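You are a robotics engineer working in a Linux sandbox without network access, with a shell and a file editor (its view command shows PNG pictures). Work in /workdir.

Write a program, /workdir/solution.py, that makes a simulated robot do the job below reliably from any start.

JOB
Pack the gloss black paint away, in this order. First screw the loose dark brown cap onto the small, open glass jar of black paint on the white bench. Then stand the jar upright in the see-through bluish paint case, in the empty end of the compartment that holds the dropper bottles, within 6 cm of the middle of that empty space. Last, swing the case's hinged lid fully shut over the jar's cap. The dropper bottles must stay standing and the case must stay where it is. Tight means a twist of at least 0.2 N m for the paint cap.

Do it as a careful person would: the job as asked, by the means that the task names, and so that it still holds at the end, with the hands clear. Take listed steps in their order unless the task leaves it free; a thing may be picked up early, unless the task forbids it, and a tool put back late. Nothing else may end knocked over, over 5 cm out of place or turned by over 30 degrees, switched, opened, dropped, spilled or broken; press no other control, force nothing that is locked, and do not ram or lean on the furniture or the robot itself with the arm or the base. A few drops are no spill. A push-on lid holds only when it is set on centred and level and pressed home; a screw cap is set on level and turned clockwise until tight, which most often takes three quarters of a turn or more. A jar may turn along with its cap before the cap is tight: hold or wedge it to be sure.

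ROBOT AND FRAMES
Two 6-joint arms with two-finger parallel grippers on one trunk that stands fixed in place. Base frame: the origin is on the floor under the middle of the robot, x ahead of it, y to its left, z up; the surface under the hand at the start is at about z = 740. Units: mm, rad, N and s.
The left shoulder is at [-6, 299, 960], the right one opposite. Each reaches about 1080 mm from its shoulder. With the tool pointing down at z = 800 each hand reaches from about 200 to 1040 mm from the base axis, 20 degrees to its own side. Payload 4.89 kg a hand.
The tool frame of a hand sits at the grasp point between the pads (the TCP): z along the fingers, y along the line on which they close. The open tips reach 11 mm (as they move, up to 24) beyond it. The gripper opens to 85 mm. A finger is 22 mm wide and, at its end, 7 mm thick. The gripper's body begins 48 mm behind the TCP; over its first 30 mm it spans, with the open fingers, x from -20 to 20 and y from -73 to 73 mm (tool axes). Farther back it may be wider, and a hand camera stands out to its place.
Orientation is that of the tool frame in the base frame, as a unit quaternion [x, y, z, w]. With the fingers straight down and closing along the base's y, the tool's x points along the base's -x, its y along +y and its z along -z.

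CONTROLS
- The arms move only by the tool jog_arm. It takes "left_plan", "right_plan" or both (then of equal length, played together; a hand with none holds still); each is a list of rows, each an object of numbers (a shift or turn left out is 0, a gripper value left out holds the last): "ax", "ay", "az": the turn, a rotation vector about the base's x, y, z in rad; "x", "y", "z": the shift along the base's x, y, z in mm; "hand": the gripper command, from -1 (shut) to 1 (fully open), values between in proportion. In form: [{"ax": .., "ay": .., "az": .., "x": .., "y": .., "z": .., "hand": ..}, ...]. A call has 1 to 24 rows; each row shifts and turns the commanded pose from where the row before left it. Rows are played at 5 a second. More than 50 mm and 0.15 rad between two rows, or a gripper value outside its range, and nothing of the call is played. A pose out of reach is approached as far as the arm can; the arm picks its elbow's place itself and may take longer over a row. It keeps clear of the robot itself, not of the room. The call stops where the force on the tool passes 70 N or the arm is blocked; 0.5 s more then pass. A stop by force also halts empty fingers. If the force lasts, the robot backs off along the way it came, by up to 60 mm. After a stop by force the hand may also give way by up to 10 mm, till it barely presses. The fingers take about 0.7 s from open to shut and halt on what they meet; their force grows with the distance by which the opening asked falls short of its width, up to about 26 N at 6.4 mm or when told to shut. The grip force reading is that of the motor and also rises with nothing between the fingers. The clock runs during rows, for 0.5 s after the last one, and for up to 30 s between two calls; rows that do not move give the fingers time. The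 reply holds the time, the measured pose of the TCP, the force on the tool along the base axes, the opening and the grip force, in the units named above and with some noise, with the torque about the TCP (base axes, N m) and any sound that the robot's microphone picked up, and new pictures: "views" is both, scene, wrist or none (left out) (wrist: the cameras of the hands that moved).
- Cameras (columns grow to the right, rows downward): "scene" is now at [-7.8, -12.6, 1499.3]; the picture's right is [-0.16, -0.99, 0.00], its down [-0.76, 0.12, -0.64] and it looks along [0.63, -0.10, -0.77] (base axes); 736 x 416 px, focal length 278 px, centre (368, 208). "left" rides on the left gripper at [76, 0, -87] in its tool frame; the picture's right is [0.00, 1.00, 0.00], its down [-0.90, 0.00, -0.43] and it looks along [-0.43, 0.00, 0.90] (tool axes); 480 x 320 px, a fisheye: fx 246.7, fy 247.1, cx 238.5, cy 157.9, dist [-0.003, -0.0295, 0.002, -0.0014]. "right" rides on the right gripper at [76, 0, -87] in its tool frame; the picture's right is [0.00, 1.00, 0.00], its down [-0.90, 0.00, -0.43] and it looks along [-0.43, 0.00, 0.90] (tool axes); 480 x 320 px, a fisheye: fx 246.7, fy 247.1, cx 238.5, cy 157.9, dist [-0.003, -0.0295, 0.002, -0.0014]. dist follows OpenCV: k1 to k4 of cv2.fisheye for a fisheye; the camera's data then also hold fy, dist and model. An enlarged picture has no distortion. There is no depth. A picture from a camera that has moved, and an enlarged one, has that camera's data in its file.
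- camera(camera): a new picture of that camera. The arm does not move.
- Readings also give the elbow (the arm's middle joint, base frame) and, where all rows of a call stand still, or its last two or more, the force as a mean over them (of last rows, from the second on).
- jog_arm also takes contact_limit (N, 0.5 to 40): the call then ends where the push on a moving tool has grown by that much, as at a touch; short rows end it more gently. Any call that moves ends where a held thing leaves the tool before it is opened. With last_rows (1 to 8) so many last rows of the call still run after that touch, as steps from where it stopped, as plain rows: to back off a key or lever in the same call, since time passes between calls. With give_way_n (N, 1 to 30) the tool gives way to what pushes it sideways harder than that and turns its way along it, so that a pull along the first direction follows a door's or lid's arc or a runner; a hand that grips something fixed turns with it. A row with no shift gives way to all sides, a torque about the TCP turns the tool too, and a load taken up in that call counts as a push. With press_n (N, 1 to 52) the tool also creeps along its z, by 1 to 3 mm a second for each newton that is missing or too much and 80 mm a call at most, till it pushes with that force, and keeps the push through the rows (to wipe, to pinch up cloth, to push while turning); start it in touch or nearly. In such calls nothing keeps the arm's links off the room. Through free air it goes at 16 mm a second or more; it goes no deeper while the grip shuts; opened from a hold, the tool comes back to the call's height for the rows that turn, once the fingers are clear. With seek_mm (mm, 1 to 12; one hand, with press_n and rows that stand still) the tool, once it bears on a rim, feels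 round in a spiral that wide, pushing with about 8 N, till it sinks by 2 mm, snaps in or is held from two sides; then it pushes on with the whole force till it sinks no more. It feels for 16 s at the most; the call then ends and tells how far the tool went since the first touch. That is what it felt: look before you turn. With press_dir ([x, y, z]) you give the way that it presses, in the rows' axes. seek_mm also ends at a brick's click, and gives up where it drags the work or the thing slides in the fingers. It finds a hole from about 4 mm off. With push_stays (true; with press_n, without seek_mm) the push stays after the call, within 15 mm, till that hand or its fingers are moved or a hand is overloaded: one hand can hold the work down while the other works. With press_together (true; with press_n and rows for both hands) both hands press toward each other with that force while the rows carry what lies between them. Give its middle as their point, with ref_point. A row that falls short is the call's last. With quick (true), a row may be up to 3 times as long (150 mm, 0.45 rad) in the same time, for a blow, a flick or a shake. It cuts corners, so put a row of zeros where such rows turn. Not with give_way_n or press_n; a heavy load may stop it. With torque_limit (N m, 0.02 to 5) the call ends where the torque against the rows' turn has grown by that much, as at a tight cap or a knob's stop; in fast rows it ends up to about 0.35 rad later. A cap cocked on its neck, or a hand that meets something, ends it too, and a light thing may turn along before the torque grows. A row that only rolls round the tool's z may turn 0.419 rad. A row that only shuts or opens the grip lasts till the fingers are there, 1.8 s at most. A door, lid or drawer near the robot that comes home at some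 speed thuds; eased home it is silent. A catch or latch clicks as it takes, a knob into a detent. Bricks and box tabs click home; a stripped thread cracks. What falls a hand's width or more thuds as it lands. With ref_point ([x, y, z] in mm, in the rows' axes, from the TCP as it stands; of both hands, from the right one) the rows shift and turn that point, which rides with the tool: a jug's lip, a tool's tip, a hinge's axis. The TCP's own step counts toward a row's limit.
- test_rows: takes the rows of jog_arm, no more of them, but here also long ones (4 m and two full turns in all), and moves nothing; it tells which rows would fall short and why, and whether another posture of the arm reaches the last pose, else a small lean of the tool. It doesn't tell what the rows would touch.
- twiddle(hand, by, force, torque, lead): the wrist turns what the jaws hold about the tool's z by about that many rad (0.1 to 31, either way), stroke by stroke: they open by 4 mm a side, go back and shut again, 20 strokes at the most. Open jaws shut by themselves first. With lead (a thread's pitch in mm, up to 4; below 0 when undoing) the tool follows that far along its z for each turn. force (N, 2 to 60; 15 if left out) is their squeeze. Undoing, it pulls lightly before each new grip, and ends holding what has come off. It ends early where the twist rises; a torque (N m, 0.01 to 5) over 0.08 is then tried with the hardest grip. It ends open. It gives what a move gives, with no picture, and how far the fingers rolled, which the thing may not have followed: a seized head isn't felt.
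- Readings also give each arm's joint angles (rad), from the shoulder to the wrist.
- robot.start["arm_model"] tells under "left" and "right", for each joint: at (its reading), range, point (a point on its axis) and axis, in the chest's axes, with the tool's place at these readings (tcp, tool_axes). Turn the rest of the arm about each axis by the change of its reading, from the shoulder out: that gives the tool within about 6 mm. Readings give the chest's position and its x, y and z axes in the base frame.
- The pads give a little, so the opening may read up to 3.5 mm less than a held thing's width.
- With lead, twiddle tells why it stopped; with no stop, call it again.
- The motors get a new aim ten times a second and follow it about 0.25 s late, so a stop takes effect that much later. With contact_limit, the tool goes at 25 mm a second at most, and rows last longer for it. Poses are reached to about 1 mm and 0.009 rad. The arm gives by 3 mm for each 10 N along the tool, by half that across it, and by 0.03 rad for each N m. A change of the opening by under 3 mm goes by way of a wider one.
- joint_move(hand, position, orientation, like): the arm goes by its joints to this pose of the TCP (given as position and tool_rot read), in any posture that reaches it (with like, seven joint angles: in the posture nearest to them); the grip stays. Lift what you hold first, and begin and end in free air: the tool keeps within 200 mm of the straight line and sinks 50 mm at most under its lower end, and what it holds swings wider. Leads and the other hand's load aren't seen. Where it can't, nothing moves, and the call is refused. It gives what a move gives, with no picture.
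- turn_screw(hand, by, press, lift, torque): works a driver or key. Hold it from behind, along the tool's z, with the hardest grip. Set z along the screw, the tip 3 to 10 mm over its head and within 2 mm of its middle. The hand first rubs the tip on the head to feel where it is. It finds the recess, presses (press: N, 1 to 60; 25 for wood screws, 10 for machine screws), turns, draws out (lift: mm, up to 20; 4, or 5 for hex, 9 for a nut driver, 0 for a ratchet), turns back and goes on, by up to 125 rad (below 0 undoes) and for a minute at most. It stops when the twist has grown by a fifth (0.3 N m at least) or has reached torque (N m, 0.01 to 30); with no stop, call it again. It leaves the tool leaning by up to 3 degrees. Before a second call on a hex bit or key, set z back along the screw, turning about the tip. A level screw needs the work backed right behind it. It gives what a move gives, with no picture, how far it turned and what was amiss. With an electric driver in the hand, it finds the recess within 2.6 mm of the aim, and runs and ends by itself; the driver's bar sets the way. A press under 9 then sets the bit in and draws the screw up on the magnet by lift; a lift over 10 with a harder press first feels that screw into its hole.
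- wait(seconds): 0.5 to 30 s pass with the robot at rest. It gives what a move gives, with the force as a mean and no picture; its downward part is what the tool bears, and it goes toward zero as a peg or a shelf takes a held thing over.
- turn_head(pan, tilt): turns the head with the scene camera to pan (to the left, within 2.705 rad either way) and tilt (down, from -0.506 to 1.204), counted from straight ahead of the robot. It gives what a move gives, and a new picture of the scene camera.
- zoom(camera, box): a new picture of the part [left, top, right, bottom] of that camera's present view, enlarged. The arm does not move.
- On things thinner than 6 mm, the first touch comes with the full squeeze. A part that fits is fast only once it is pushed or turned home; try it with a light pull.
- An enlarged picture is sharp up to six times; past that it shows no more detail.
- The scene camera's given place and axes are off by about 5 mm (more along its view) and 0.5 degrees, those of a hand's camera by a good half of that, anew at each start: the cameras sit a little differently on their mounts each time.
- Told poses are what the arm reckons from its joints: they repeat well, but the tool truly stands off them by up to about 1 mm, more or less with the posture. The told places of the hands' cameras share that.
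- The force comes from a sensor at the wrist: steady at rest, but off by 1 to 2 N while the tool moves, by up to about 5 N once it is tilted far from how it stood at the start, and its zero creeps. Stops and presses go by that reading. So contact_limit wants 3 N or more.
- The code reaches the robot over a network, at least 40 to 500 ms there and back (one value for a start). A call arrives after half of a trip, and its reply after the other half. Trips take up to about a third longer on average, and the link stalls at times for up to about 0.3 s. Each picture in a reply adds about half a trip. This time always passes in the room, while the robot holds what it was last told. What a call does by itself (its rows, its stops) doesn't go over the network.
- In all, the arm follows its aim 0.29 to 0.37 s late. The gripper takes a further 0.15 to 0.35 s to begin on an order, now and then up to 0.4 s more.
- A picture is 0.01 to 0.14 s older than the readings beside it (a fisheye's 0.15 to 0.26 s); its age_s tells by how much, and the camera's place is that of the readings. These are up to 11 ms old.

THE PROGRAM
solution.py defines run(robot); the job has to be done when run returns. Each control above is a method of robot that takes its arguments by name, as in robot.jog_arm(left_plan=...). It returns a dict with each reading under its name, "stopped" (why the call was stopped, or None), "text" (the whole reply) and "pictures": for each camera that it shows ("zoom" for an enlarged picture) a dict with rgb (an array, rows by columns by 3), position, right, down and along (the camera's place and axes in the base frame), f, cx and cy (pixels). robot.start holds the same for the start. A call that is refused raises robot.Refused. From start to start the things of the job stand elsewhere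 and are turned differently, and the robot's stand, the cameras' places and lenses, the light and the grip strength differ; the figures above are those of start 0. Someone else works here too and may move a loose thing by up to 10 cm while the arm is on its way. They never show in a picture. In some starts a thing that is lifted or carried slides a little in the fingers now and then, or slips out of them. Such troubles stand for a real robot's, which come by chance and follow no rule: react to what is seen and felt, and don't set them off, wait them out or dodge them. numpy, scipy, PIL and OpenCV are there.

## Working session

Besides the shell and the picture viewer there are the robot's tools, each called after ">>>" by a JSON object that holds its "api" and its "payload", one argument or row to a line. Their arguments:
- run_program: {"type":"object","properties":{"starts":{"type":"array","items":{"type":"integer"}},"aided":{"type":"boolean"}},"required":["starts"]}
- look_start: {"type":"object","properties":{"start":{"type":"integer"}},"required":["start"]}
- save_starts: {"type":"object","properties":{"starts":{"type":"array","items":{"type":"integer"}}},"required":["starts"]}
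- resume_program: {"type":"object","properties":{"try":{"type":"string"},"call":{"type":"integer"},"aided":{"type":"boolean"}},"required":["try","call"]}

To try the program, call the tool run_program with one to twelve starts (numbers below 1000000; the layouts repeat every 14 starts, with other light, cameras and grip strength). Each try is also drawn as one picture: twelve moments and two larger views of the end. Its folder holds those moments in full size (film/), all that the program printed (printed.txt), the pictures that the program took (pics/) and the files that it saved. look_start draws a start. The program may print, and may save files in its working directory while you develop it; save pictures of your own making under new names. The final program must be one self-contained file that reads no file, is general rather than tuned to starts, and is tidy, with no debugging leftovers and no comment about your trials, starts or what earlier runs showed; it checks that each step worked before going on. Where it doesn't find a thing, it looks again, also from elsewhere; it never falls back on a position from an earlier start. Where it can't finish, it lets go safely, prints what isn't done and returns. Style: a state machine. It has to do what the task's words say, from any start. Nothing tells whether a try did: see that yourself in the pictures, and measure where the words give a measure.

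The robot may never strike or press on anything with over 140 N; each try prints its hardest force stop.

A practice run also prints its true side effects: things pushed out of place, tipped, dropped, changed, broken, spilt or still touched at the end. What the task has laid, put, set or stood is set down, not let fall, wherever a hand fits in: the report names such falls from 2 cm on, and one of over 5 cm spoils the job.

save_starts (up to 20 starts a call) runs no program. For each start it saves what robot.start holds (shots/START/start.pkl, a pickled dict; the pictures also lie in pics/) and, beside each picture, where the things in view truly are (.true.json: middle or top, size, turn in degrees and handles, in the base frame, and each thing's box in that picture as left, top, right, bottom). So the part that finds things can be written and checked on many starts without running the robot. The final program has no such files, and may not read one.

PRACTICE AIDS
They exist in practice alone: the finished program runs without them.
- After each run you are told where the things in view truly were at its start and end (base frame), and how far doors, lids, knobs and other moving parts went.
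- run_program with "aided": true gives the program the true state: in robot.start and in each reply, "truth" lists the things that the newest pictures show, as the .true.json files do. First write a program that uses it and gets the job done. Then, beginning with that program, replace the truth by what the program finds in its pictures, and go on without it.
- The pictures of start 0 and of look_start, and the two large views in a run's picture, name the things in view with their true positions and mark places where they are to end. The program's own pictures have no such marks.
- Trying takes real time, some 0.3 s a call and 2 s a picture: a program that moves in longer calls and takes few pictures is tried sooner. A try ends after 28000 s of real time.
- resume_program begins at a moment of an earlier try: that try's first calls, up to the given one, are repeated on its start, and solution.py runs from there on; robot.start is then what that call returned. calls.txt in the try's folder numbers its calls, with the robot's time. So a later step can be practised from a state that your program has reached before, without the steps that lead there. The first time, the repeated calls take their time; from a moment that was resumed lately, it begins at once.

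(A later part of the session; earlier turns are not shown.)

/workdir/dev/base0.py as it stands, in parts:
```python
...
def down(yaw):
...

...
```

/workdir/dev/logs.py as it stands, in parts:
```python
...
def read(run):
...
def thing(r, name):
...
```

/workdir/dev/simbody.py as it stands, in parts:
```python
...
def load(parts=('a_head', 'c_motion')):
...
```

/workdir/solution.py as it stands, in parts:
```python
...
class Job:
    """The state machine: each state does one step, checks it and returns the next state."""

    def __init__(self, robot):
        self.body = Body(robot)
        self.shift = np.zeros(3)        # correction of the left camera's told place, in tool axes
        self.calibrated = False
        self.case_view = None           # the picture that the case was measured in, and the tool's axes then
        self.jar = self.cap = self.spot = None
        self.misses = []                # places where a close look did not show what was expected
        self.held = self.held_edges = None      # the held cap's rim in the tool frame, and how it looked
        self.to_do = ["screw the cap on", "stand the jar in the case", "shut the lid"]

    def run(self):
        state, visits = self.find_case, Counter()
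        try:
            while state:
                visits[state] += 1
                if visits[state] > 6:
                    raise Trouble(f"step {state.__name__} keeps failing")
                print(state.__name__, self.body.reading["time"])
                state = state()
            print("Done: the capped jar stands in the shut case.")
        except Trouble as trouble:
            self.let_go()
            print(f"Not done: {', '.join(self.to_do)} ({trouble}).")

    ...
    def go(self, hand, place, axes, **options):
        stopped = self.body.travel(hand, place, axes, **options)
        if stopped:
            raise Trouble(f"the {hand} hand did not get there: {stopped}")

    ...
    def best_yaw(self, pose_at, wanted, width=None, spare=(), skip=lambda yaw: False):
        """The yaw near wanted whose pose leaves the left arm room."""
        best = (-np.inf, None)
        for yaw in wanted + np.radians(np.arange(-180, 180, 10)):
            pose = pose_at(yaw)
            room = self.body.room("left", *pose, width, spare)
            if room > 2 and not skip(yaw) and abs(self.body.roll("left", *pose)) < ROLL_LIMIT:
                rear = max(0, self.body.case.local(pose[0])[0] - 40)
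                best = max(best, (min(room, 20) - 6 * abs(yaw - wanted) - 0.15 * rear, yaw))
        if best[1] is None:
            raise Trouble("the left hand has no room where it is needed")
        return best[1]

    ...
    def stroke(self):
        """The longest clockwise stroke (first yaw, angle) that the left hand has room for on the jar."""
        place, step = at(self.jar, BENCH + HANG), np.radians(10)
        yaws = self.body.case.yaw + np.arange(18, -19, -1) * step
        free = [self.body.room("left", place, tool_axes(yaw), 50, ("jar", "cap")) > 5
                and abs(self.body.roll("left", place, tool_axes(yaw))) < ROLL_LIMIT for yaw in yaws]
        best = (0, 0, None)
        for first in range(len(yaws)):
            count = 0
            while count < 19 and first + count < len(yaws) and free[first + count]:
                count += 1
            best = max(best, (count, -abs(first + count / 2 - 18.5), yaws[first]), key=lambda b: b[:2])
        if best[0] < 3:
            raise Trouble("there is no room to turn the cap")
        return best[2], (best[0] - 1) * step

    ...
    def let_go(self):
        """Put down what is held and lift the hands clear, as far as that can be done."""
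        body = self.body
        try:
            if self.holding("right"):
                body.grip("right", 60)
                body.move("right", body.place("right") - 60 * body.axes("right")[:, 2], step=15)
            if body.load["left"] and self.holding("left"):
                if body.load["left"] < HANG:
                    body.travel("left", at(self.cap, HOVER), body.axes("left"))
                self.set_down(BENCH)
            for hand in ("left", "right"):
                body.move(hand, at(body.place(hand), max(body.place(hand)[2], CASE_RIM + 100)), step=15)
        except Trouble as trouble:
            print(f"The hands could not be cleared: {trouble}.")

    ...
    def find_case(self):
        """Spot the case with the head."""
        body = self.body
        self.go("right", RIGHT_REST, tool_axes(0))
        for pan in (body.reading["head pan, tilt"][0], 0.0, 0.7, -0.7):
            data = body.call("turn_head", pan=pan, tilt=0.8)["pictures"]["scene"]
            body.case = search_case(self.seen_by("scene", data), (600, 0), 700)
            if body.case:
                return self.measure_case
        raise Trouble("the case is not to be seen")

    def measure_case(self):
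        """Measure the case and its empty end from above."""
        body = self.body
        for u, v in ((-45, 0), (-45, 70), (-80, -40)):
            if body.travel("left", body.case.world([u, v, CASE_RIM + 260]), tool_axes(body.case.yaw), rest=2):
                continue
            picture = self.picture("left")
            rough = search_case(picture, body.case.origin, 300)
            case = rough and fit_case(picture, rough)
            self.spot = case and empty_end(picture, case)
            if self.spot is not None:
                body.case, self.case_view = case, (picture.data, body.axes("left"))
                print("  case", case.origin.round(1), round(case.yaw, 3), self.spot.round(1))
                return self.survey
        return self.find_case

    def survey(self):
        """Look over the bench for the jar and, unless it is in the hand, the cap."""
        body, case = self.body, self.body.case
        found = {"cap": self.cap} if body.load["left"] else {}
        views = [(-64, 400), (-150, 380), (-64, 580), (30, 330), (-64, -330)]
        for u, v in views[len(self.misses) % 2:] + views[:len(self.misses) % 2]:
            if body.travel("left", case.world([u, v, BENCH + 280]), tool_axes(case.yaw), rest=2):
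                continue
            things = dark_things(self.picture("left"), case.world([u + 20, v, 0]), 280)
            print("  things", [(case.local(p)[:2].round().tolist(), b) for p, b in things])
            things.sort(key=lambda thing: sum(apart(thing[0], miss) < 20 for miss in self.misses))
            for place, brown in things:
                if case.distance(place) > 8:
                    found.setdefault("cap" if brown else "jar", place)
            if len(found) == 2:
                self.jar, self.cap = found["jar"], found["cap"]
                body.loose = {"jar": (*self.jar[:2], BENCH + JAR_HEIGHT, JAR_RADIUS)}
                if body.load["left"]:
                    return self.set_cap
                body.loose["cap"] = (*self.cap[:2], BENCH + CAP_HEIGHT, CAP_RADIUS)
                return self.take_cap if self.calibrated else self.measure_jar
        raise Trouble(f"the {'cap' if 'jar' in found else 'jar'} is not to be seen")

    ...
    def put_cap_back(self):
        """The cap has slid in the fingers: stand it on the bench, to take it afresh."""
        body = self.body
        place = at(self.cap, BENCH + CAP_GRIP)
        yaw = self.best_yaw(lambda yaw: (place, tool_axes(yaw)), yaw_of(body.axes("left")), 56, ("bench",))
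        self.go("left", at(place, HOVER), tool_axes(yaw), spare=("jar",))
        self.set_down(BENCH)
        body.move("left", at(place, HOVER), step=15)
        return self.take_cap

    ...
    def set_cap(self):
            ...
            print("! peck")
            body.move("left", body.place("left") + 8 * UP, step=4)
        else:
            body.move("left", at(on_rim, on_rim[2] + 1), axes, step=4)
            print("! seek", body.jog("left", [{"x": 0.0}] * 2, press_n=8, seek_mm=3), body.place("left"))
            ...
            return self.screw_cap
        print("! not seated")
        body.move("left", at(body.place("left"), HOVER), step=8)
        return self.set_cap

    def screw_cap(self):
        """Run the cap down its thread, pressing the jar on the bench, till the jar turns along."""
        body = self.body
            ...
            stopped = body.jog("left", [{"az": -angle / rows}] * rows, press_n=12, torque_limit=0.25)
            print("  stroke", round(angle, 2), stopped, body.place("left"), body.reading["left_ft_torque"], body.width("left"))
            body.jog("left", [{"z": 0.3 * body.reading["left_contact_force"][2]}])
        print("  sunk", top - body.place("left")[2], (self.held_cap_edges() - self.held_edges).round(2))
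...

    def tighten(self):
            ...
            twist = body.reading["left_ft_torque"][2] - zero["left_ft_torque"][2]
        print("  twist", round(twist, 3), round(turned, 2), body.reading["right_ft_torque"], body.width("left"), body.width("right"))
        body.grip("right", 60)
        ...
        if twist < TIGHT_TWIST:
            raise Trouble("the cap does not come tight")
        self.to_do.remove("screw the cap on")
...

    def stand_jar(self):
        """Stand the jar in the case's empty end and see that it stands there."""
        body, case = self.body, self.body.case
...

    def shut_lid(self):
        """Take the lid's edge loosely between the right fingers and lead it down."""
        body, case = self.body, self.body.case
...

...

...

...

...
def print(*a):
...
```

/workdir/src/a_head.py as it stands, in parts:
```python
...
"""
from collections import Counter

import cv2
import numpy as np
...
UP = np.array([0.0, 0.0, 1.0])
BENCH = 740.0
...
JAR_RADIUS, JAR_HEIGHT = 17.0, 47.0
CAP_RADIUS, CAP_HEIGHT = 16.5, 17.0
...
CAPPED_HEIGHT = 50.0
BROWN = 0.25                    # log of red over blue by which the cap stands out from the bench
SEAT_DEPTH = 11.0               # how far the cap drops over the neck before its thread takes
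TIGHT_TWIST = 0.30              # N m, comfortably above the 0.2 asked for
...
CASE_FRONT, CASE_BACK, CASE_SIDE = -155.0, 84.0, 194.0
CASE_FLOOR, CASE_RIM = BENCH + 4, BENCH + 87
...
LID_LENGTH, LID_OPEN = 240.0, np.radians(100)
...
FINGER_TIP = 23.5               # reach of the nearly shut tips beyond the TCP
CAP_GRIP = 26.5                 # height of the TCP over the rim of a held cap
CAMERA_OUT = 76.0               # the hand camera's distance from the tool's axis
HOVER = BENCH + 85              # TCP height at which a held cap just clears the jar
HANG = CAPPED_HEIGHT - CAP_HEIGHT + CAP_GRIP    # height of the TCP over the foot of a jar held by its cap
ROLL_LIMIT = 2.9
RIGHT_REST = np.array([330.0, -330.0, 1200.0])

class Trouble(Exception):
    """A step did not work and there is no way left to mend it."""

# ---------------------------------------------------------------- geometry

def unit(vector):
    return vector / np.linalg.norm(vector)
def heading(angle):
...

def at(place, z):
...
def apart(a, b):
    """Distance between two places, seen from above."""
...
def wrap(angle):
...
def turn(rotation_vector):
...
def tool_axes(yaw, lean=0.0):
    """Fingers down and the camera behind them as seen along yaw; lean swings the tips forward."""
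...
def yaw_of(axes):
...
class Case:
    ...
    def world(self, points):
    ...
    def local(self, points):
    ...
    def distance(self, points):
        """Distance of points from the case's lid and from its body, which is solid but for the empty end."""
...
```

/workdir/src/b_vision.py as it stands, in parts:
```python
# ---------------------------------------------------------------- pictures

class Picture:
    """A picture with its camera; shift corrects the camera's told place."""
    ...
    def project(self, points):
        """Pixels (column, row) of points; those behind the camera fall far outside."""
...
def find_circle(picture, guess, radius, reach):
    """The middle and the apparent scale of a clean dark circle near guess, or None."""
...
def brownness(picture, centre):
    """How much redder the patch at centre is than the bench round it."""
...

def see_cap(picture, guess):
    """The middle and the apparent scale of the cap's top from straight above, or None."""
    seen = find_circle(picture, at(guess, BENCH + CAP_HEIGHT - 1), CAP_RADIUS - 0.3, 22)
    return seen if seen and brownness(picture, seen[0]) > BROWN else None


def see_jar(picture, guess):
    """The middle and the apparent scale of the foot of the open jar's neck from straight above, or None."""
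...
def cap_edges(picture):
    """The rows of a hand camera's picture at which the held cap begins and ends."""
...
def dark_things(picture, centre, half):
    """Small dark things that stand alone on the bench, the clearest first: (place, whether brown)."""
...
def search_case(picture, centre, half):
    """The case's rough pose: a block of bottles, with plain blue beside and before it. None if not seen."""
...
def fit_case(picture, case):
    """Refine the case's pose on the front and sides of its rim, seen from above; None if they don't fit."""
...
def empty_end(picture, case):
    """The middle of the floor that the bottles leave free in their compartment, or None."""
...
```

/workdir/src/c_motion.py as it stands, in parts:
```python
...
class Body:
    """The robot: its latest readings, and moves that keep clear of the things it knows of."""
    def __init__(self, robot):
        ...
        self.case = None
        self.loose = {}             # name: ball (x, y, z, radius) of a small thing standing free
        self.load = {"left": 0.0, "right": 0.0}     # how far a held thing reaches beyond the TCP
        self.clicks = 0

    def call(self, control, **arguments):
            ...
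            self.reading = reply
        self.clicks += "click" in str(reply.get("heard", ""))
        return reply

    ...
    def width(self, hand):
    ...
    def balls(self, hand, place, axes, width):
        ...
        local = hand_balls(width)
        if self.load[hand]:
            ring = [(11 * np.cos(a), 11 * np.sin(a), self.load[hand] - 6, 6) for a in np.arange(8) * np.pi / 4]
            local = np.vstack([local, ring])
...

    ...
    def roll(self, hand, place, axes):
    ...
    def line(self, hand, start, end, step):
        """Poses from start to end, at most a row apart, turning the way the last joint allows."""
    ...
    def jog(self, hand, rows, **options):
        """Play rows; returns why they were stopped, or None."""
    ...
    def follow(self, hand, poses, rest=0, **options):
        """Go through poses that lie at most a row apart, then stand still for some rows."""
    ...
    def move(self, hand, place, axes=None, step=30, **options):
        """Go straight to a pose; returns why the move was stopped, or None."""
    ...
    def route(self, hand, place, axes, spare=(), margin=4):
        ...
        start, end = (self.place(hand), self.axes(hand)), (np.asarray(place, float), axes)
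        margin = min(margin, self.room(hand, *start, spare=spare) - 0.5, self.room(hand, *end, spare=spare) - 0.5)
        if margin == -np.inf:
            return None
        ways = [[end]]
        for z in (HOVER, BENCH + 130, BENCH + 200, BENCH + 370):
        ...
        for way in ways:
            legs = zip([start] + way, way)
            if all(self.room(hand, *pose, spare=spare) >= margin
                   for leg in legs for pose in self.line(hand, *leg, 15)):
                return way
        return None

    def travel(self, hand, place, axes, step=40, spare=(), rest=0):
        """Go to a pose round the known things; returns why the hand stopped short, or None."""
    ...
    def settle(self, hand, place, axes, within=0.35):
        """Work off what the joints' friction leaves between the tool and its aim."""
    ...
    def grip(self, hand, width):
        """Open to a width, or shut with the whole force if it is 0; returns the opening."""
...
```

```bash
cd /workdir && python3 - <<'E'
import re
s=open('src/a_head.py').read()
s=s.replace('''

# ---------------------------------------------------------------- geometry''','''

class Slipped(Exception):
    """What the left hand carried has left its fingers."""


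# ---------------------------------------------------------------- geometry''',1)
s=s.replace('''ROLL_LIMIT = 2.9
''','''CASE_HOVER = CASE_RIM + 40      # TCP height at which the empty fingers clear the case
ROLL_LIMIT = 2.9
''')
open('src/a_head.py','w').write(s)

s=open('src/b_vision.py').read()
s=re.sub(r'(\n    print\(.*)',r'\1  #dbg',s)
s=s.replace('''def see_cap(picture, guess):
    """The middle and the apparent scale of the cap's top from straight above, or None."""
    seen = find_circle(picture, at(guess, BENCH + CAP_HEIGHT - 1), CAP_RADIUS - 0.3, 22)
    return seen if seen and brownness(picture, seen[0]) > BROWN else None''','''def see_cap(picture, top):
    """The middle of the cap's top, near top and on its level, from straight above; None if it isn't there."""
    seen = find_circle(picture, top - UP, CAP_RADIUS - 0.3, 22)
    return at(seen[0], top[2]) if seen and brownness(picture, seen[0]) > BROWN else None''')
open('src/b_vision.py','w').write(s)

s=open('src/c_motion.py').read()
s=s.replace('''        self.load = {"left": 0.0, "right": 0.0}     # how far a held thing reaches beyond the TCP
''','''        self.load = 0.0             # how far what the left hand carries reaches beyond its TCP
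''')
s=s.replace('''        if self.load[hand]:
            ring = [(11 * np.cos(a), 11 * np.sin(a), self.load[hand] - 6, 6)''','''        if hand == "left" and self.load:
            ring = [(11 * np.cos(a), 11 * np.sin(a), self.load - 6, 6)''')
s=s.replace('''# name: ball (x, y, z, radius) of a small thing standing free''','''# name: (x, y, top, radius) of a small thing standing free''')
s=s.replace('''        self.clicks += "click" in str(reply.get("heard", ""))
''','''        if self.load and self.width("left") < 25:
            raise Slipped
''').replace('''        self.clicks = 0
''','')
a=s.index('        margin = min(margin, self.room'); b=s.index('        ways = [[end]]')
s=s[:a]+'''        first, last = self.room(hand, *start, spare=spare), self.room(hand, *end, spare=spare)
        if last < -1:
            return None
        margin = min(margin, last - 0.5, np.inf if first == -np.inf else first - 0.5)
'''+s[b:]
s=s.replace('''            legs = zip([start] + way, way)
            if all(self.room(hand, *pose, spare=spare) >= margin
                   for leg in legs for pose in self.line(hand, *leg, 15)):
                return way''','''            rooms = (self.room(hand, *pose, spare=spare)
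                     for leg in zip([start] + way, way) for pose in self.line(hand, *leg, 15))
            if all(room >= margin for room in dropwhile(lambda room: room == first == -np.inf, rooms)):
                return way''')
open('src/c_motion.py','w').write(s)
s=open('src/a_head.py').read()
s=s.replace('from collections import Counter\n','from collections import Counter\nfrom itertools import dropwhile\n')
open('src/a_head.py','w').write(s)
E
cat > src/d_job.py <<'E'
# ---------------------------------------------------------------- the job

class Job:
    """The state machine: each state does one step, checks it and returns the next state."""

    def __init__(self, robot):
        self.body = Body(robot)
        self.shift = None               # correction of the left camera's told place, in tool axes
        self.case_view = None           # the picture that the case was measured in, and the tool's axes then
        self.jar = self.cap = None      # where they last stood: the middle of the foot
        self.spot = None                # the middle of the case's empty end, on its floor
        self.misses = []                # places where a close look did not show what was expected
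        self.held = self.held_edges = None      # the held cap's rim in the tool frame, and how it looked
        self.to_do = ["screw the cap on tight", "stand the jar in the case", "shut the lid"]

    def run(self):
        state, visits = self.find_case, Counter()
        try:
            while state:
                visits[state] += 1
                if visits[state] > 6:
                    raise Trouble(f"step {state.__name__} keeps failing")
                print(state.__name__, self.body.reading["time"])  #dbg
                try:
                    state = state()
                except Slipped:
                    print("! slipped in", state.__name__, self.body.place("left"))  #dbg
                    state = self.find_capped_jar if self.body.load == HANG else self.survey
                    self.body.load = 0.0
            print("Done: the capped jar stands in the shut case.")
        except Trouble as trouble:
            self.let_go()
            print(f"Not done: {', '.join(self.to_do)} ({trouble}).")

    # ---- helpers

    def go(self, hand, place, axes, **options):
        stopped = self.body.travel(hand, place, axes, **options)
        if stopped:
            raise Trouble(f"the {hand} hand did not get there: {stopped}")

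    def rise(self, height):
        place = self.body.place("left")
        self.body.move("left", at(place, max(height, place[2])), step=15)

    def holding(self, hand):
        return 28 < self.body.width(hand) < 36

    def in_case(self, place):
        return self.body.case.local(place)[1] < CASE_SIDE and apart(place, self.spot) < 110

    def left_picture(self, control, **arguments):
        data, = self.body.call(control, camera="left", **arguments)["pictures"].values()
        return Picture(data) if self.shift is None else Picture(data, self.body.axes("left") @ self.shift)

    def best_yaw(self, pose_at, wanted, width=None, spare=(), skip=lambda yaw: False):
        """The yaw near wanted whose pose leaves the left arm room."""
        best = (-np.inf, None)
        for yaw in wanted + np.radians(np.arange(-180, 180, 10)):
            pose = pose_at(yaw)
            room = self.body.room("left", *pose, width, spare)
            if room > 2 and not skip(yaw) and abs(self.body.roll("left", *pose)) < ROLL_LIMIT:
                rear = max(0, self.body.case.local(pose[0])[0] - 40)
                best = max(best, (min(room, 20) - 6 * abs(yaw - wanted) - 0.15 * rear, yaw))
        if best[1] is None:
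            raise Trouble("the left hand has no room where it is needed")
        return best[1]

    def look_down(self, place, wanted, skip=lambda yaw: False):
        """Bring the left camera straight over place and return an enlarged picture of it."""
        def pose_at(yaw):
            return at(place + CAMERA_OUT * heading(yaw), CASE_HOVER if self.in_case(place) else HOVER), tool_axes(yaw)

        yaw = self.best_yaw(pose_at, wanted, spare=("cap", "jar"), skip=skip)
        self.go("left", *pose_at(yaw), rest=2, spare=("cap", "jar"))
        whole = self.left_picture("camera")
        low = np.maximum(whole.project(at(place, BENCH + 25)) - 60, 0).astype(int)
        return self.left_picture("zoom", box=np.r_[low, low + 120].tolist())

    def missed(self, place, state):
        self.misses.append(place)
        return state

    def sightings(self, views):
        """Small dark things (place, whether brown) seen from one view after another, doubtful ones last."""
        body, case = self.body, self.body.case
        for u, v in views:
            if not body.travel("left", case.world([u, v, BENCH + 280]), tool_axes(case.yaw), rest=2):
                things = dark_things(self.left_picture("camera"), case.world([u + 20, v, 0]), 280)
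                print("  things", [(case.local(p)[:2].round().tolist(), b) for p, b in things])  #dbg
                things = [thing for thing in things if case.distance(thing[0]) > 6]
                yield sorted(things, key=lambda thing: sum(apart(thing[0], miss) < 20 for miss in self.misses))

    def note(self, name, place, height):
        self.body.loose[name] = (place[0], place[1], BENCH + height, JAR_RADIUS)
        return at(place, BENCH)

    def stroke(self):
        """The longest clockwise stroke (first yaw, angle) that the left hand has room for on the jar."""
        place, step = at(self.jar, BENCH + HANG), np.radians(10)
        yaws = self.body.case.yaw + np.arange(18, -19, -1) * step
        free = [self.body.room("left", place, tool_axes(yaw), 50, ("jar", "cap")) > 5
                and abs(self.body.roll("left", place, tool_axes(yaw))) < ROLL_LIMIT for yaw in yaws]
        best = (0, 0, None)
        for first in range(len(yaws)):
            count = 0
            while count < 19 and first + count < len(yaws) and free[first + count]:
                count += 1
            best = max(best, (count, -abs(first + count / 2 - 18.5), yaws[first]), key=lambda b: b[:2])
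        if best[0] < 3:
            raise Trouble("there is no room to turn the cap")
        return best[2], (best[0] - 1) * step

    def grasp_cap(self, top, wanted, name):
        """Shut the left fingers on the cap's upper part, level and centred; returns whether they hold it."""
        body = self.body
        place = top + (CAP_GRIP - CAP_HEIGHT) * UP
        hover = CASE_HOVER if self.in_case(top) else HOVER
        axes = tool_axes(self.best_yaw(lambda yaw: (place, tool_axes(yaw)), wanted, 50, (name, "bench")))
        body.grip("left", 50)
        self.go("left", at(place, hover), axes, spare=("cap", "jar"))
        if not body.move("left", place, axes, step=5, contact_limit=5):
            body.settle("left", place, axes)
            body.grip("left", 0)
        print("  at", body.place("left"), body.width("left"))  #dbg
        if not self.holding("left"):
            body.grip("left", 50)
            self.rise(hover)
            return False
        body.loose.pop(name, None)
        return True

    def set_down(self, floor):
        """Lower the load till it stands, let go and rise; returns how far it had slid up in the fingers."""
        body = self.body
        place = at(body.place("left"), floor + body.load)
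        if body.place("left")[2] > place[2] + 25:
            body.move("left", place + 25 * UP, step=15)
        body.move("left", place - 12 * UP, step=3, contact_limit=4)
        slide = place[2] - body.place("left")[2]
        print("  down", body.place("left"), round(slide, 1))  #dbg
        body.load = 0.0
        body.grip("left", 50)
        self.rise(CASE_HOVER if self.in_case(place) else HOVER)
        return slide

    def let_go(self):
        """Put down what is held and lift the hands clear, as far as that can be done."""
        body = self.body
        try:
            if self.holding("right"):
                body.grip("right", 60)
                body.move("right", body.place("right") - 60 * body.axes("right")[:, 2], step=15)
            if body.load:
                here = body.place("left")
                place = self.spot if self.in_case(here) else self.jar if body.load == HANG else self.cap
                body.travel("left", at(place, max(here[2], HOVER)), body.axes("left"))
                self.set_down(place[2])
            if self.holding("left"):
                body.grip("left", 50)
            for hand in ("left", "right"):
                body.move(hand, at(body.place(hand), max(body.place(hand)[2], CASE_RIM + 100)), step=15)
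        except (Trouble, Slipped):
            print("The hands could not be cleared.")

    # ---- states

    def find_case(self):
        """Spot the case with the head."""
        body = self.body
        self.go("right", RIGHT_REST, tool_axes(0))
        for pan in (body.reading["head pan, tilt"][0], 0.0, 0.7, -0.7):
            picture = Picture(body.call("turn_head", pan=pan, tilt=0.8)["pictures"]["scene"])
            body.case = search_case(picture, (600, 0), 700)
            if body.case:
                return self.measure_case
        raise Trouble("the case is not to be seen")

    def measure_case(self):
        """Measure the case and its empty end from above."""
        body = self.body
        for u, v in ((-45, 0), (-45, 70), (-80, -40)):
            if body.travel("left", body.case.world([u, v, CASE_RIM + 260]), tool_axes(body.case.yaw), rest=2):
                continue
            picture = self.left_picture("camera")
            rough = search_case(picture, body.case.origin, 300)
            case = rough and fit_case(picture, rough)
            self.spot = case and empty_end(picture, case)
            if self.spot is not None:
                body.case, self.case_view = case, (picture.data, body.axes("left"))
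                print("  case", case.origin.round(1), round(case.yaw, 3), self.spot.round(1))  #dbg
                return self.survey
        return self.find_case

    def survey(self):
        """Look over the bench for the jar and, unless it is in the hand, the cap."""
        body = self.body
        found = {"cap": self.cap} if body.load else {}
        if not body.load:
            body.grip("left", 85)
        first = len(self.misses) % 2
        for things in self.sightings(BENCH_VIEWS[first:] + BENCH_VIEWS[:first]):
            for place, brown in things:
                if not self.in_case(place):
                    found.setdefault("cap" if brown else "jar", place)
            if len(found) == 2:
                self.jar = self.note("jar", found["jar"], JAR_HEIGHT)
                if body.load:
                    return self.set_cap
                self.cap = self.note("cap", found["cap"], CAP_HEIGHT)
                return self.calibrate if self.shift is None else self.take_cap
        raise Trouble(f"the {'cap' if 'jar' in found else 'jar'} is not to be seen")

    def calibrate(self):
        """Look into the jar from two sides, which tells how the left camera truly sits."""
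        body = self.body
        looks = []
        for wanted in (0, np.pi / 2):
            picture = self.look_down(self.jar, body.case.yaw + wanted, skip=lambda yaw: any(
                abs(wrap(yaw - yaw_of(look[2]))) < 1.3 for look in looks))
            seen = see_jar(picture, self.jar)
            if seen is None:
                return self.missed(self.jar, self.survey)
            looks.append((*seen, body.axes("left"), picture.place[2] - seen[0][2]))
        (first, scale, axes, height), (second, _, other_axes, _) = looks
        shift = np.r_[np.linalg.solve((axes - other_axes)[:2, :2], (second - first)[:2]), height * (1 - 1 / scale)]
        print("  shift", shift.round(2))  #dbg
        if np.linalg.norm(shift[:2]) > 11:
            return self.survey
        self.shift = shift
        self.jar = self.note("jar", first + axes @ shift, JAR_HEIGHT)
        data, view_axes = self.case_view
        spot = body.case.local(self.spot)
        body.case = fit_case(Picture(data, view_axes @ shift), body.case) or body.case
        self.spot = body.case.world(spot)
        print("  jar", self.jar.round(2), "case", body.case.origin.round(1), round(body.case.yaw, 3))  #dbg
        return self.take_cap

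    def take_cap(self):
        """Take the loose cap and note how it sits in the fingers."""
        body = self.body
        wanted = self.stroke()[0]
        top = see_cap(self.look_down(self.cap, wanted), self.cap + CAP_HEIGHT * UP)
        print("  cap", top)  #dbg
        if top is None:
            return self.missed(self.cap, self.survey)
        self.cap = self.note("cap", top, CAP_HEIGHT)
        if not self.grasp_cap(top, wanted, "cap"):
            return self.survey
        self.held = body.axes("left").T @ (self.cap - body.place("left")) * [1, 0, 1]
        self.held_edges = cap_edges(self.left_picture("camera"))
        body.load = CAP_GRIP
        self.rise(HOVER)
        return self.set_cap

    def put_cap_back(self):
        """The cap has slid in the fingers: stand it on the bench, to take it afresh."""
        body = self.body
        place = self.cap + CAP_GRIP * UP
        yaw = self.best_yaw(lambda yaw: (place, tool_axes(yaw)), yaw_of(body.axes("left")), 50, ("bench",))
        self.go("left", at(place, HOVER), tool_axes(yaw), spare=("jar",))
        self.set_down(BENCH)
        return self.take_cap

    def set_cap(self):
        """Lower the cap over the jar's neck; the depth that it sinks to tells that it is on."""
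        body = self.body
        yaw = self.stroke()[0]
        seen = see_jar(self.look_down(self.jar, yaw), self.jar)
        slide = cap_edges(self.left_picture("camera")) - self.held_edges
        print("  jar", seen, "edges", slide.round(2), body.width("left"))  #dbg
        if np.abs(slide).max() > 1.5:
            print("! slid", slide)  #dbg
            return self.put_cap_back
        if seen is None:
            return self.missed(self.jar, self.survey)
        self.jar, axes = self.note("jar", seen[0], JAR_HEIGHT), tool_axes(yaw)
        on_rim = self.jar + JAR_HEIGHT * UP - axes @ self.held
        self.go("left", at(on_rim, HOVER), axes, spare=("jar",))
        body.move("left", on_rim + 4 * UP, axes, step=4)
        body.settle("left", on_rim + 3 * UP, axes)
        if abs(cap_edges(self.left_picture("camera")) - self.held_edges)[1] > 1.5:
            print("! slid late")  #dbg
            self.rise(HOVER)
            return self.put_cap_back
        print("  err", (body.place("left") - on_rim).round(2))  #dbg
        touched = body.move("left", body.place("left") - (SEAT_DEPTH + 7) * UP, step=2, contact_limit=4)
        print("  touch", bool(touched), (body.place("left") - on_rim).round(2), body.width("left"))  #dbg
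        if touched and abs(body.place("left")[2] - on_rim[2]) < 2:
            body.jog("left", [{"x": 0.0}] * 2, press_n=8, seek_mm=3)
            print("! seek", (body.place("left") - on_rim).round(2))  #dbg
        if touched and abs(on_rim[2] - body.place("left")[2] - SEAT_DEPTH) < 2.5:
            return self.screw_cap
        print("! not seated")  #dbg
        self.rise(HOVER)
        return self.set_cap

    def screw_cap(self):
        """Run the cap down its thread, pressing the jar on the bench, till the jar turns along."""
        body = self.body
        self.jar, body.load = at(body.place("left"), BENCH), 0.0
        body.loose.clear()
        first, angle = self.stroke()
        height = body.place("left")[2]
        for count in range(int(6 / angle) + 1):
            if count:
                place = body.place("left")
                body.grip("left", 50)
                back = angle / 2 + wrap(first - angle / 2 - yaw_of(body.axes("left")))
                rows = int(abs(back) / 0.4) + 1
                body.jog("left", [{"az": back / rows}] * rows)
                body.settle("left", place, tool_axes(first), within=0.6)
                body.grip("left", 0)
            if not self.holding("left"):
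                return self.find_capped_jar
            rows = int(np.ceil(angle / 0.2))
            body.jog("left", [{"az": -angle / rows}] * rows, press_n=12, torque_limit=0.25)
            print("  stroke", round(angle, 2), body.reading["stopped"], body.place("left"), body.reading["left_ft_torque"], body.width("left"))  #dbg
            body.jog("left", [{"z": 0.3 * body.reading["left_contact_force"][2]}])
        print("  sunk", round(height - body.place("left")[2], 1))  #dbg
        if abs(body.place("left")[2] - BENCH - HANG) > 2:
            raise Trouble("the cap does not run down its thread")
        self.jar, body.load = at(body.place("left"), BENCH), HANG
        return self.carry_jar

    def find_capped_jar(self):
        """The capped jar is not in the fingers: look for it on the bench and in the case."""
        body = self.body
        below = body.place("left")
        self.rise(CASE_HOVER)
        body.grip("left", 85)
        self.go("right", RIGHT_REST, tool_axes(0))
        views = [tuple(body.case.local(below)[:2] + (20, 0))] + BENCH_VIEWS
        for things in self.sightings(views):
            if things:
                place = min((thing[0] for thing in things), key=lambda place: (
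                    sum(apart(place, miss) < 20 for miss in self.misses), apart(place, below)))
                self.jar = at(place, CASE_FLOOR if self.in_case(place) else BENCH)
                return self.take_jar
        raise Trouble("the jar slipped out of the fingers and is not to be seen")

    def take_jar(self):
        """Take the standing jar by its cap."""
        body = self.body
        wanted = body.case.yaw - np.pi / 2
        top = see_cap(self.look_down(self.jar, wanted), self.jar + CAPPED_HEIGHT * UP)
        print("  capped", top)  #dbg
        if top is None or not self.grasp_cap(top, wanted, "jar"):
            return self.missed(self.jar, self.find_capped_jar)
        self.jar, body.load = top - CAPPED_HEIGHT * UP, HANG
        return self.carry_jar

    def meeting(self):
        """Where the right hand holds the jar, its tool's axes there, and where it waits."""
        case = self.body.case
        yaw = case.yaw + np.radians(60)
        axes = tool_axes(yaw, np.radians(60))
        place = at(self.spot - 15 * case.u, CASE_RIM + 58)
        return place, axes, place - 8 * axes[:, 2] - 70 * heading(yaw)

    def carry_jar(self):
        """Bring the jar, low over the bench, to the right hand above the case's empty end."""
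        body, case = self.body, self.body.case
        place, hold, waiting = self.meeting()
        top, axes = place + (HANG - 11) * UP, tool_axes(yaw_of(hold) + np.pi + 0.25)
        if self.in_case(self.jar):
            self.rise(top[2])
        body.grip("right", 60)
        self.go("right", waiting, hold)
        if not self.in_case(self.jar):
            self.rise(BENCH + HANG + 12)
            self.go("left", case.world([case.local(top)[0], CASE_SIDE + 85, BENCH + HANG + 12]), axes, step=25)
            self.rise(top[2])
        self.go("left", top, axes, step=25)
        return self.tighten

    def tighten(self):
        """Hold the jar with the right hand and twist the cap, step by step, till the wrist feels it tight."""
        body = self.body
        _, hold, waiting = self.meeting()
        place, axes = body.place("left"), body.axes("left")
        goal = place - (HANG - 11) * UP - 8 * hold[:, 2]
        body.move("right", goal, hold, step=15)
        body.settle("right", goal, hold, within=0.6)
        zero = body.call("wait", seconds=0.5)["left_ft_torque"][2]
        body.grip("right", 0)
        print("  hold", body.width("right"))  #dbg
        held, twist = self.holding("right"), 0.0
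        for count in range(10 if held else 0):
            if count:
                body.grip("left", 44)
                body.move("left", place, axes)
                body.grip("left", 0)
            twist = turned = 0.0
            while twist < TIGHT_TWIST and turned < 0.7:
                step = float(np.clip((TIGHT_TWIST - twist) / 2, 0.02, 0.08))
                body.jog("left", [{"az": -step / 2}] * 2 + [{"x": 0.0}] * 3)
                turned += step
                twist = body.reading["left_ft_torque"][2] - zero
            print("  twist", round(twist, 3), round(turned, 2), body.reading["right_ft_torque"], body.width("left"), body.width("right"))  #dbg
            if twist >= TIGHT_TWIST:
                break
        body.grip("right", 60)
        body.move("right", waiting, hold, step=25)
        if not held:
            body.load = CAP_GRIP
            return self.survey
        if twist < TIGHT_TWIST:
            raise Trouble("the cap does not come tight")
        self.to_do = ["stand the jar in the case", "shut the lid"]
        return self.stand_jar

    def stand_jar(self):
        """Stand the jar in the case's empty end and see that it stands there."""
        body = self.body
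        yaw = body.case.yaw - np.pi / 2
        body.move("left", at(self.spot, body.place("left")[2]), tool_axes(yaw))
        self.jar = self.spot
        if self.set_down(CASE_FLOOR) > 3.5:     # held so deep, the fingers may have rubbed on the glass
            print("! deep")  #dbg
            return self.take_jar
        top = see_cap(self.look_down(self.spot, yaw), self.spot + CAPPED_HEIGHT * UP)
        print("  stands", top)  #dbg
        if top is None:
            return self.find_capped_jar
        self.to_do = ["shut the lid"]
        return self.shut_lid

    def shut_lid(self):
        """Take the lid's edge loosely between the right fingers and lead it down."""
        body, case = self.body, self.body.case
        gap = 56
        angles = np.linspace(LID_OPEN - 0.09, np.radians(10), 25)

        def pose(angle, v, back=0):
            axes = turn(-np.clip(np.pi / 2 - angle, -0.1, 0.6) * case.v) @ tool_axes(case.yaw + np.pi / 2)
            edge = case.world([CASE_BACK - LID_LENGTH * np.cos(angle), v, CASE_RIM + LID_LENGTH * np.sin(angle)])
            return edge - (gap / 2 - 6) * axes[:, 1] + (4 - back) * axes[:, 2], axes

        def room(v):
            poses = [pose(angles[0], v, 55)] + [pose(angle, v) for angle in angles[::4]]
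            return min(40, *(body.room("right", *each, gap, ("case",)) for each in poses))

        self.go("left", case.world([-60, 380, BENCH + 300]), tool_axes(case.yaw))
        v = max((-70, -100, -130, -160), key=room)
        print("  v", v, room(v))  #dbg
        body.grip("right", gap)
        self.go("right", *pose(angles[0], v, 55))
        if body.move("right", *pose(angles[0], v), step=5, contact_limit=5):
            body.move("right", *pose(angles[0], v, 55))
            return self.shut_lid
        stopped = body.follow("right", [pose(angle, v) for angle in angles[1:]])
        if stopped:
            raise Trouble(f"the lid does not swing: {stopped}")
        body.move("right", body.place("right") - 40 * case.u, step=4)
        print("  out", body.reading.get("heard"))  #dbg
        body.move("right", body.place("right") + 60 * UP)
        return self.press_lid

    def press_lid(self):
        """Press the lid home near its catches; the height at which it is met tells that it is shut."""
        body, case = self.body, self.body.case
        case.lid = 0.0
        axes = tool_axes(case.yaw + np.pi / 2)
        places = case.world([(CASE_FRONT + 15, v, CASE_RIM + FINGER_TIP + 4.5) for v in (0, -50, -100, -150)])
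        place = max(places, key=lambda place: min(40, *(body.room("right", place + z * UP, axes, 2, ("case",))
                                                       for z in (0, 150))))
        body.grip("right", 2)
        self.go("right", place + 30 * UP, axes)
        touched = body.move("right", place - 8 * UP, axes, step=2, contact_limit=12)
        ajar = body.place("right")[2] - place[2]
        print("  press", bool(touched), round(ajar, 1), body.reading.get("heard"))  #dbg
        body.move("right", place + 150 * UP)
        if not touched:
            case.lid = LID_OPEN
            return self.shut_lid
        return self.press_lid if ajar > 2.5 else None


def run(robot):
    Job(robot).run()
E
python3 - <<'E'
s=open('/workdir/src/a_head.py').read()
s=s.replace('''RIGHT_REST =''','''BENCH_VIEWS = [(-64, 400), (-150, 380), (-64, 580), (30, 330), (-64, -330)]     # u, v of the TCP
RIGHT_REST =''')
open('/workdir/src/a_head.py','w').write(s)
E
cat > dev/build.sh <<'E'
#!/bin/bash
cd /workdir
if [ $# = 0 ]; then cat src/a_head.py src/b_vision.py src/c_motion.py src/d_job.py | grep -v '#dbg$' > solution.py
else cat src/a_head.py src/b_vision.py src/c_motion.py src/d_job.py > solution.py; fi
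for t in "$@"; do cat dev/tail_$t.py >> solution.py; done
python3 -m py_compile solution.py
E
cat > dev/tail_fault.py <<'E'


# ======== dev faults: FAULTS maps the jar's start yaw (tells the layout) to (state, nth moving call, kind)
_call2 = Body.call
_fault = {'n': 0, 'done': False}
def _fault_call(self, control, **arguments):
    frame, chain = _sys._getframe(1), []
    while frame:
        if isinstance(frame.f_locals.get('self'), Job): chain.append(frame.f_code.co_name)
        frame = frame.f_back
    key = round(self.robot.start['left_position'][0], 1)
    plan = FAULTS.get(key) or FAULTS.get('all')
    if plan and not _fault['done'] and plan[0] in chain and 'left_plan' in arguments:
        _fault['n'] += 1
        if _fault['n'] == plan[1]:
            _fault['done'] = True
            rows = [dict(r) for r in arguments['left_plan']]
            k = min(len(rows) - 1, int(len(rows) * plan[2]))
            rows = rows[:k + 1]; rows[max(k - 2, 0)]['hand'] = 0.05
            self.robot.jog_arm(left_plan=rows)
            print('! fault at', plan, key)
            return _call2(self, 'jog_arm', left_plan=[{'hand': -1.0}])
    return _call2(self, control, **arguments)
Body.call = _fault_call
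E
python3 - <<'E'
import pickle
for i in range(14): print(i, pickle.load(open(f'/workdir/shots/{i}/start.pkl','rb'))['left_position'][0], end='; ')
E
```

```text
0 375.8; 1 360.5; 2 461.9; 3 442.6; 4 390.6; 5 359.2; 6 512.3; 7 386.7; 8 151.5; 9 150.1; 10 351.0; 11 357.0; 12 363.2; 13 428.6; 
```

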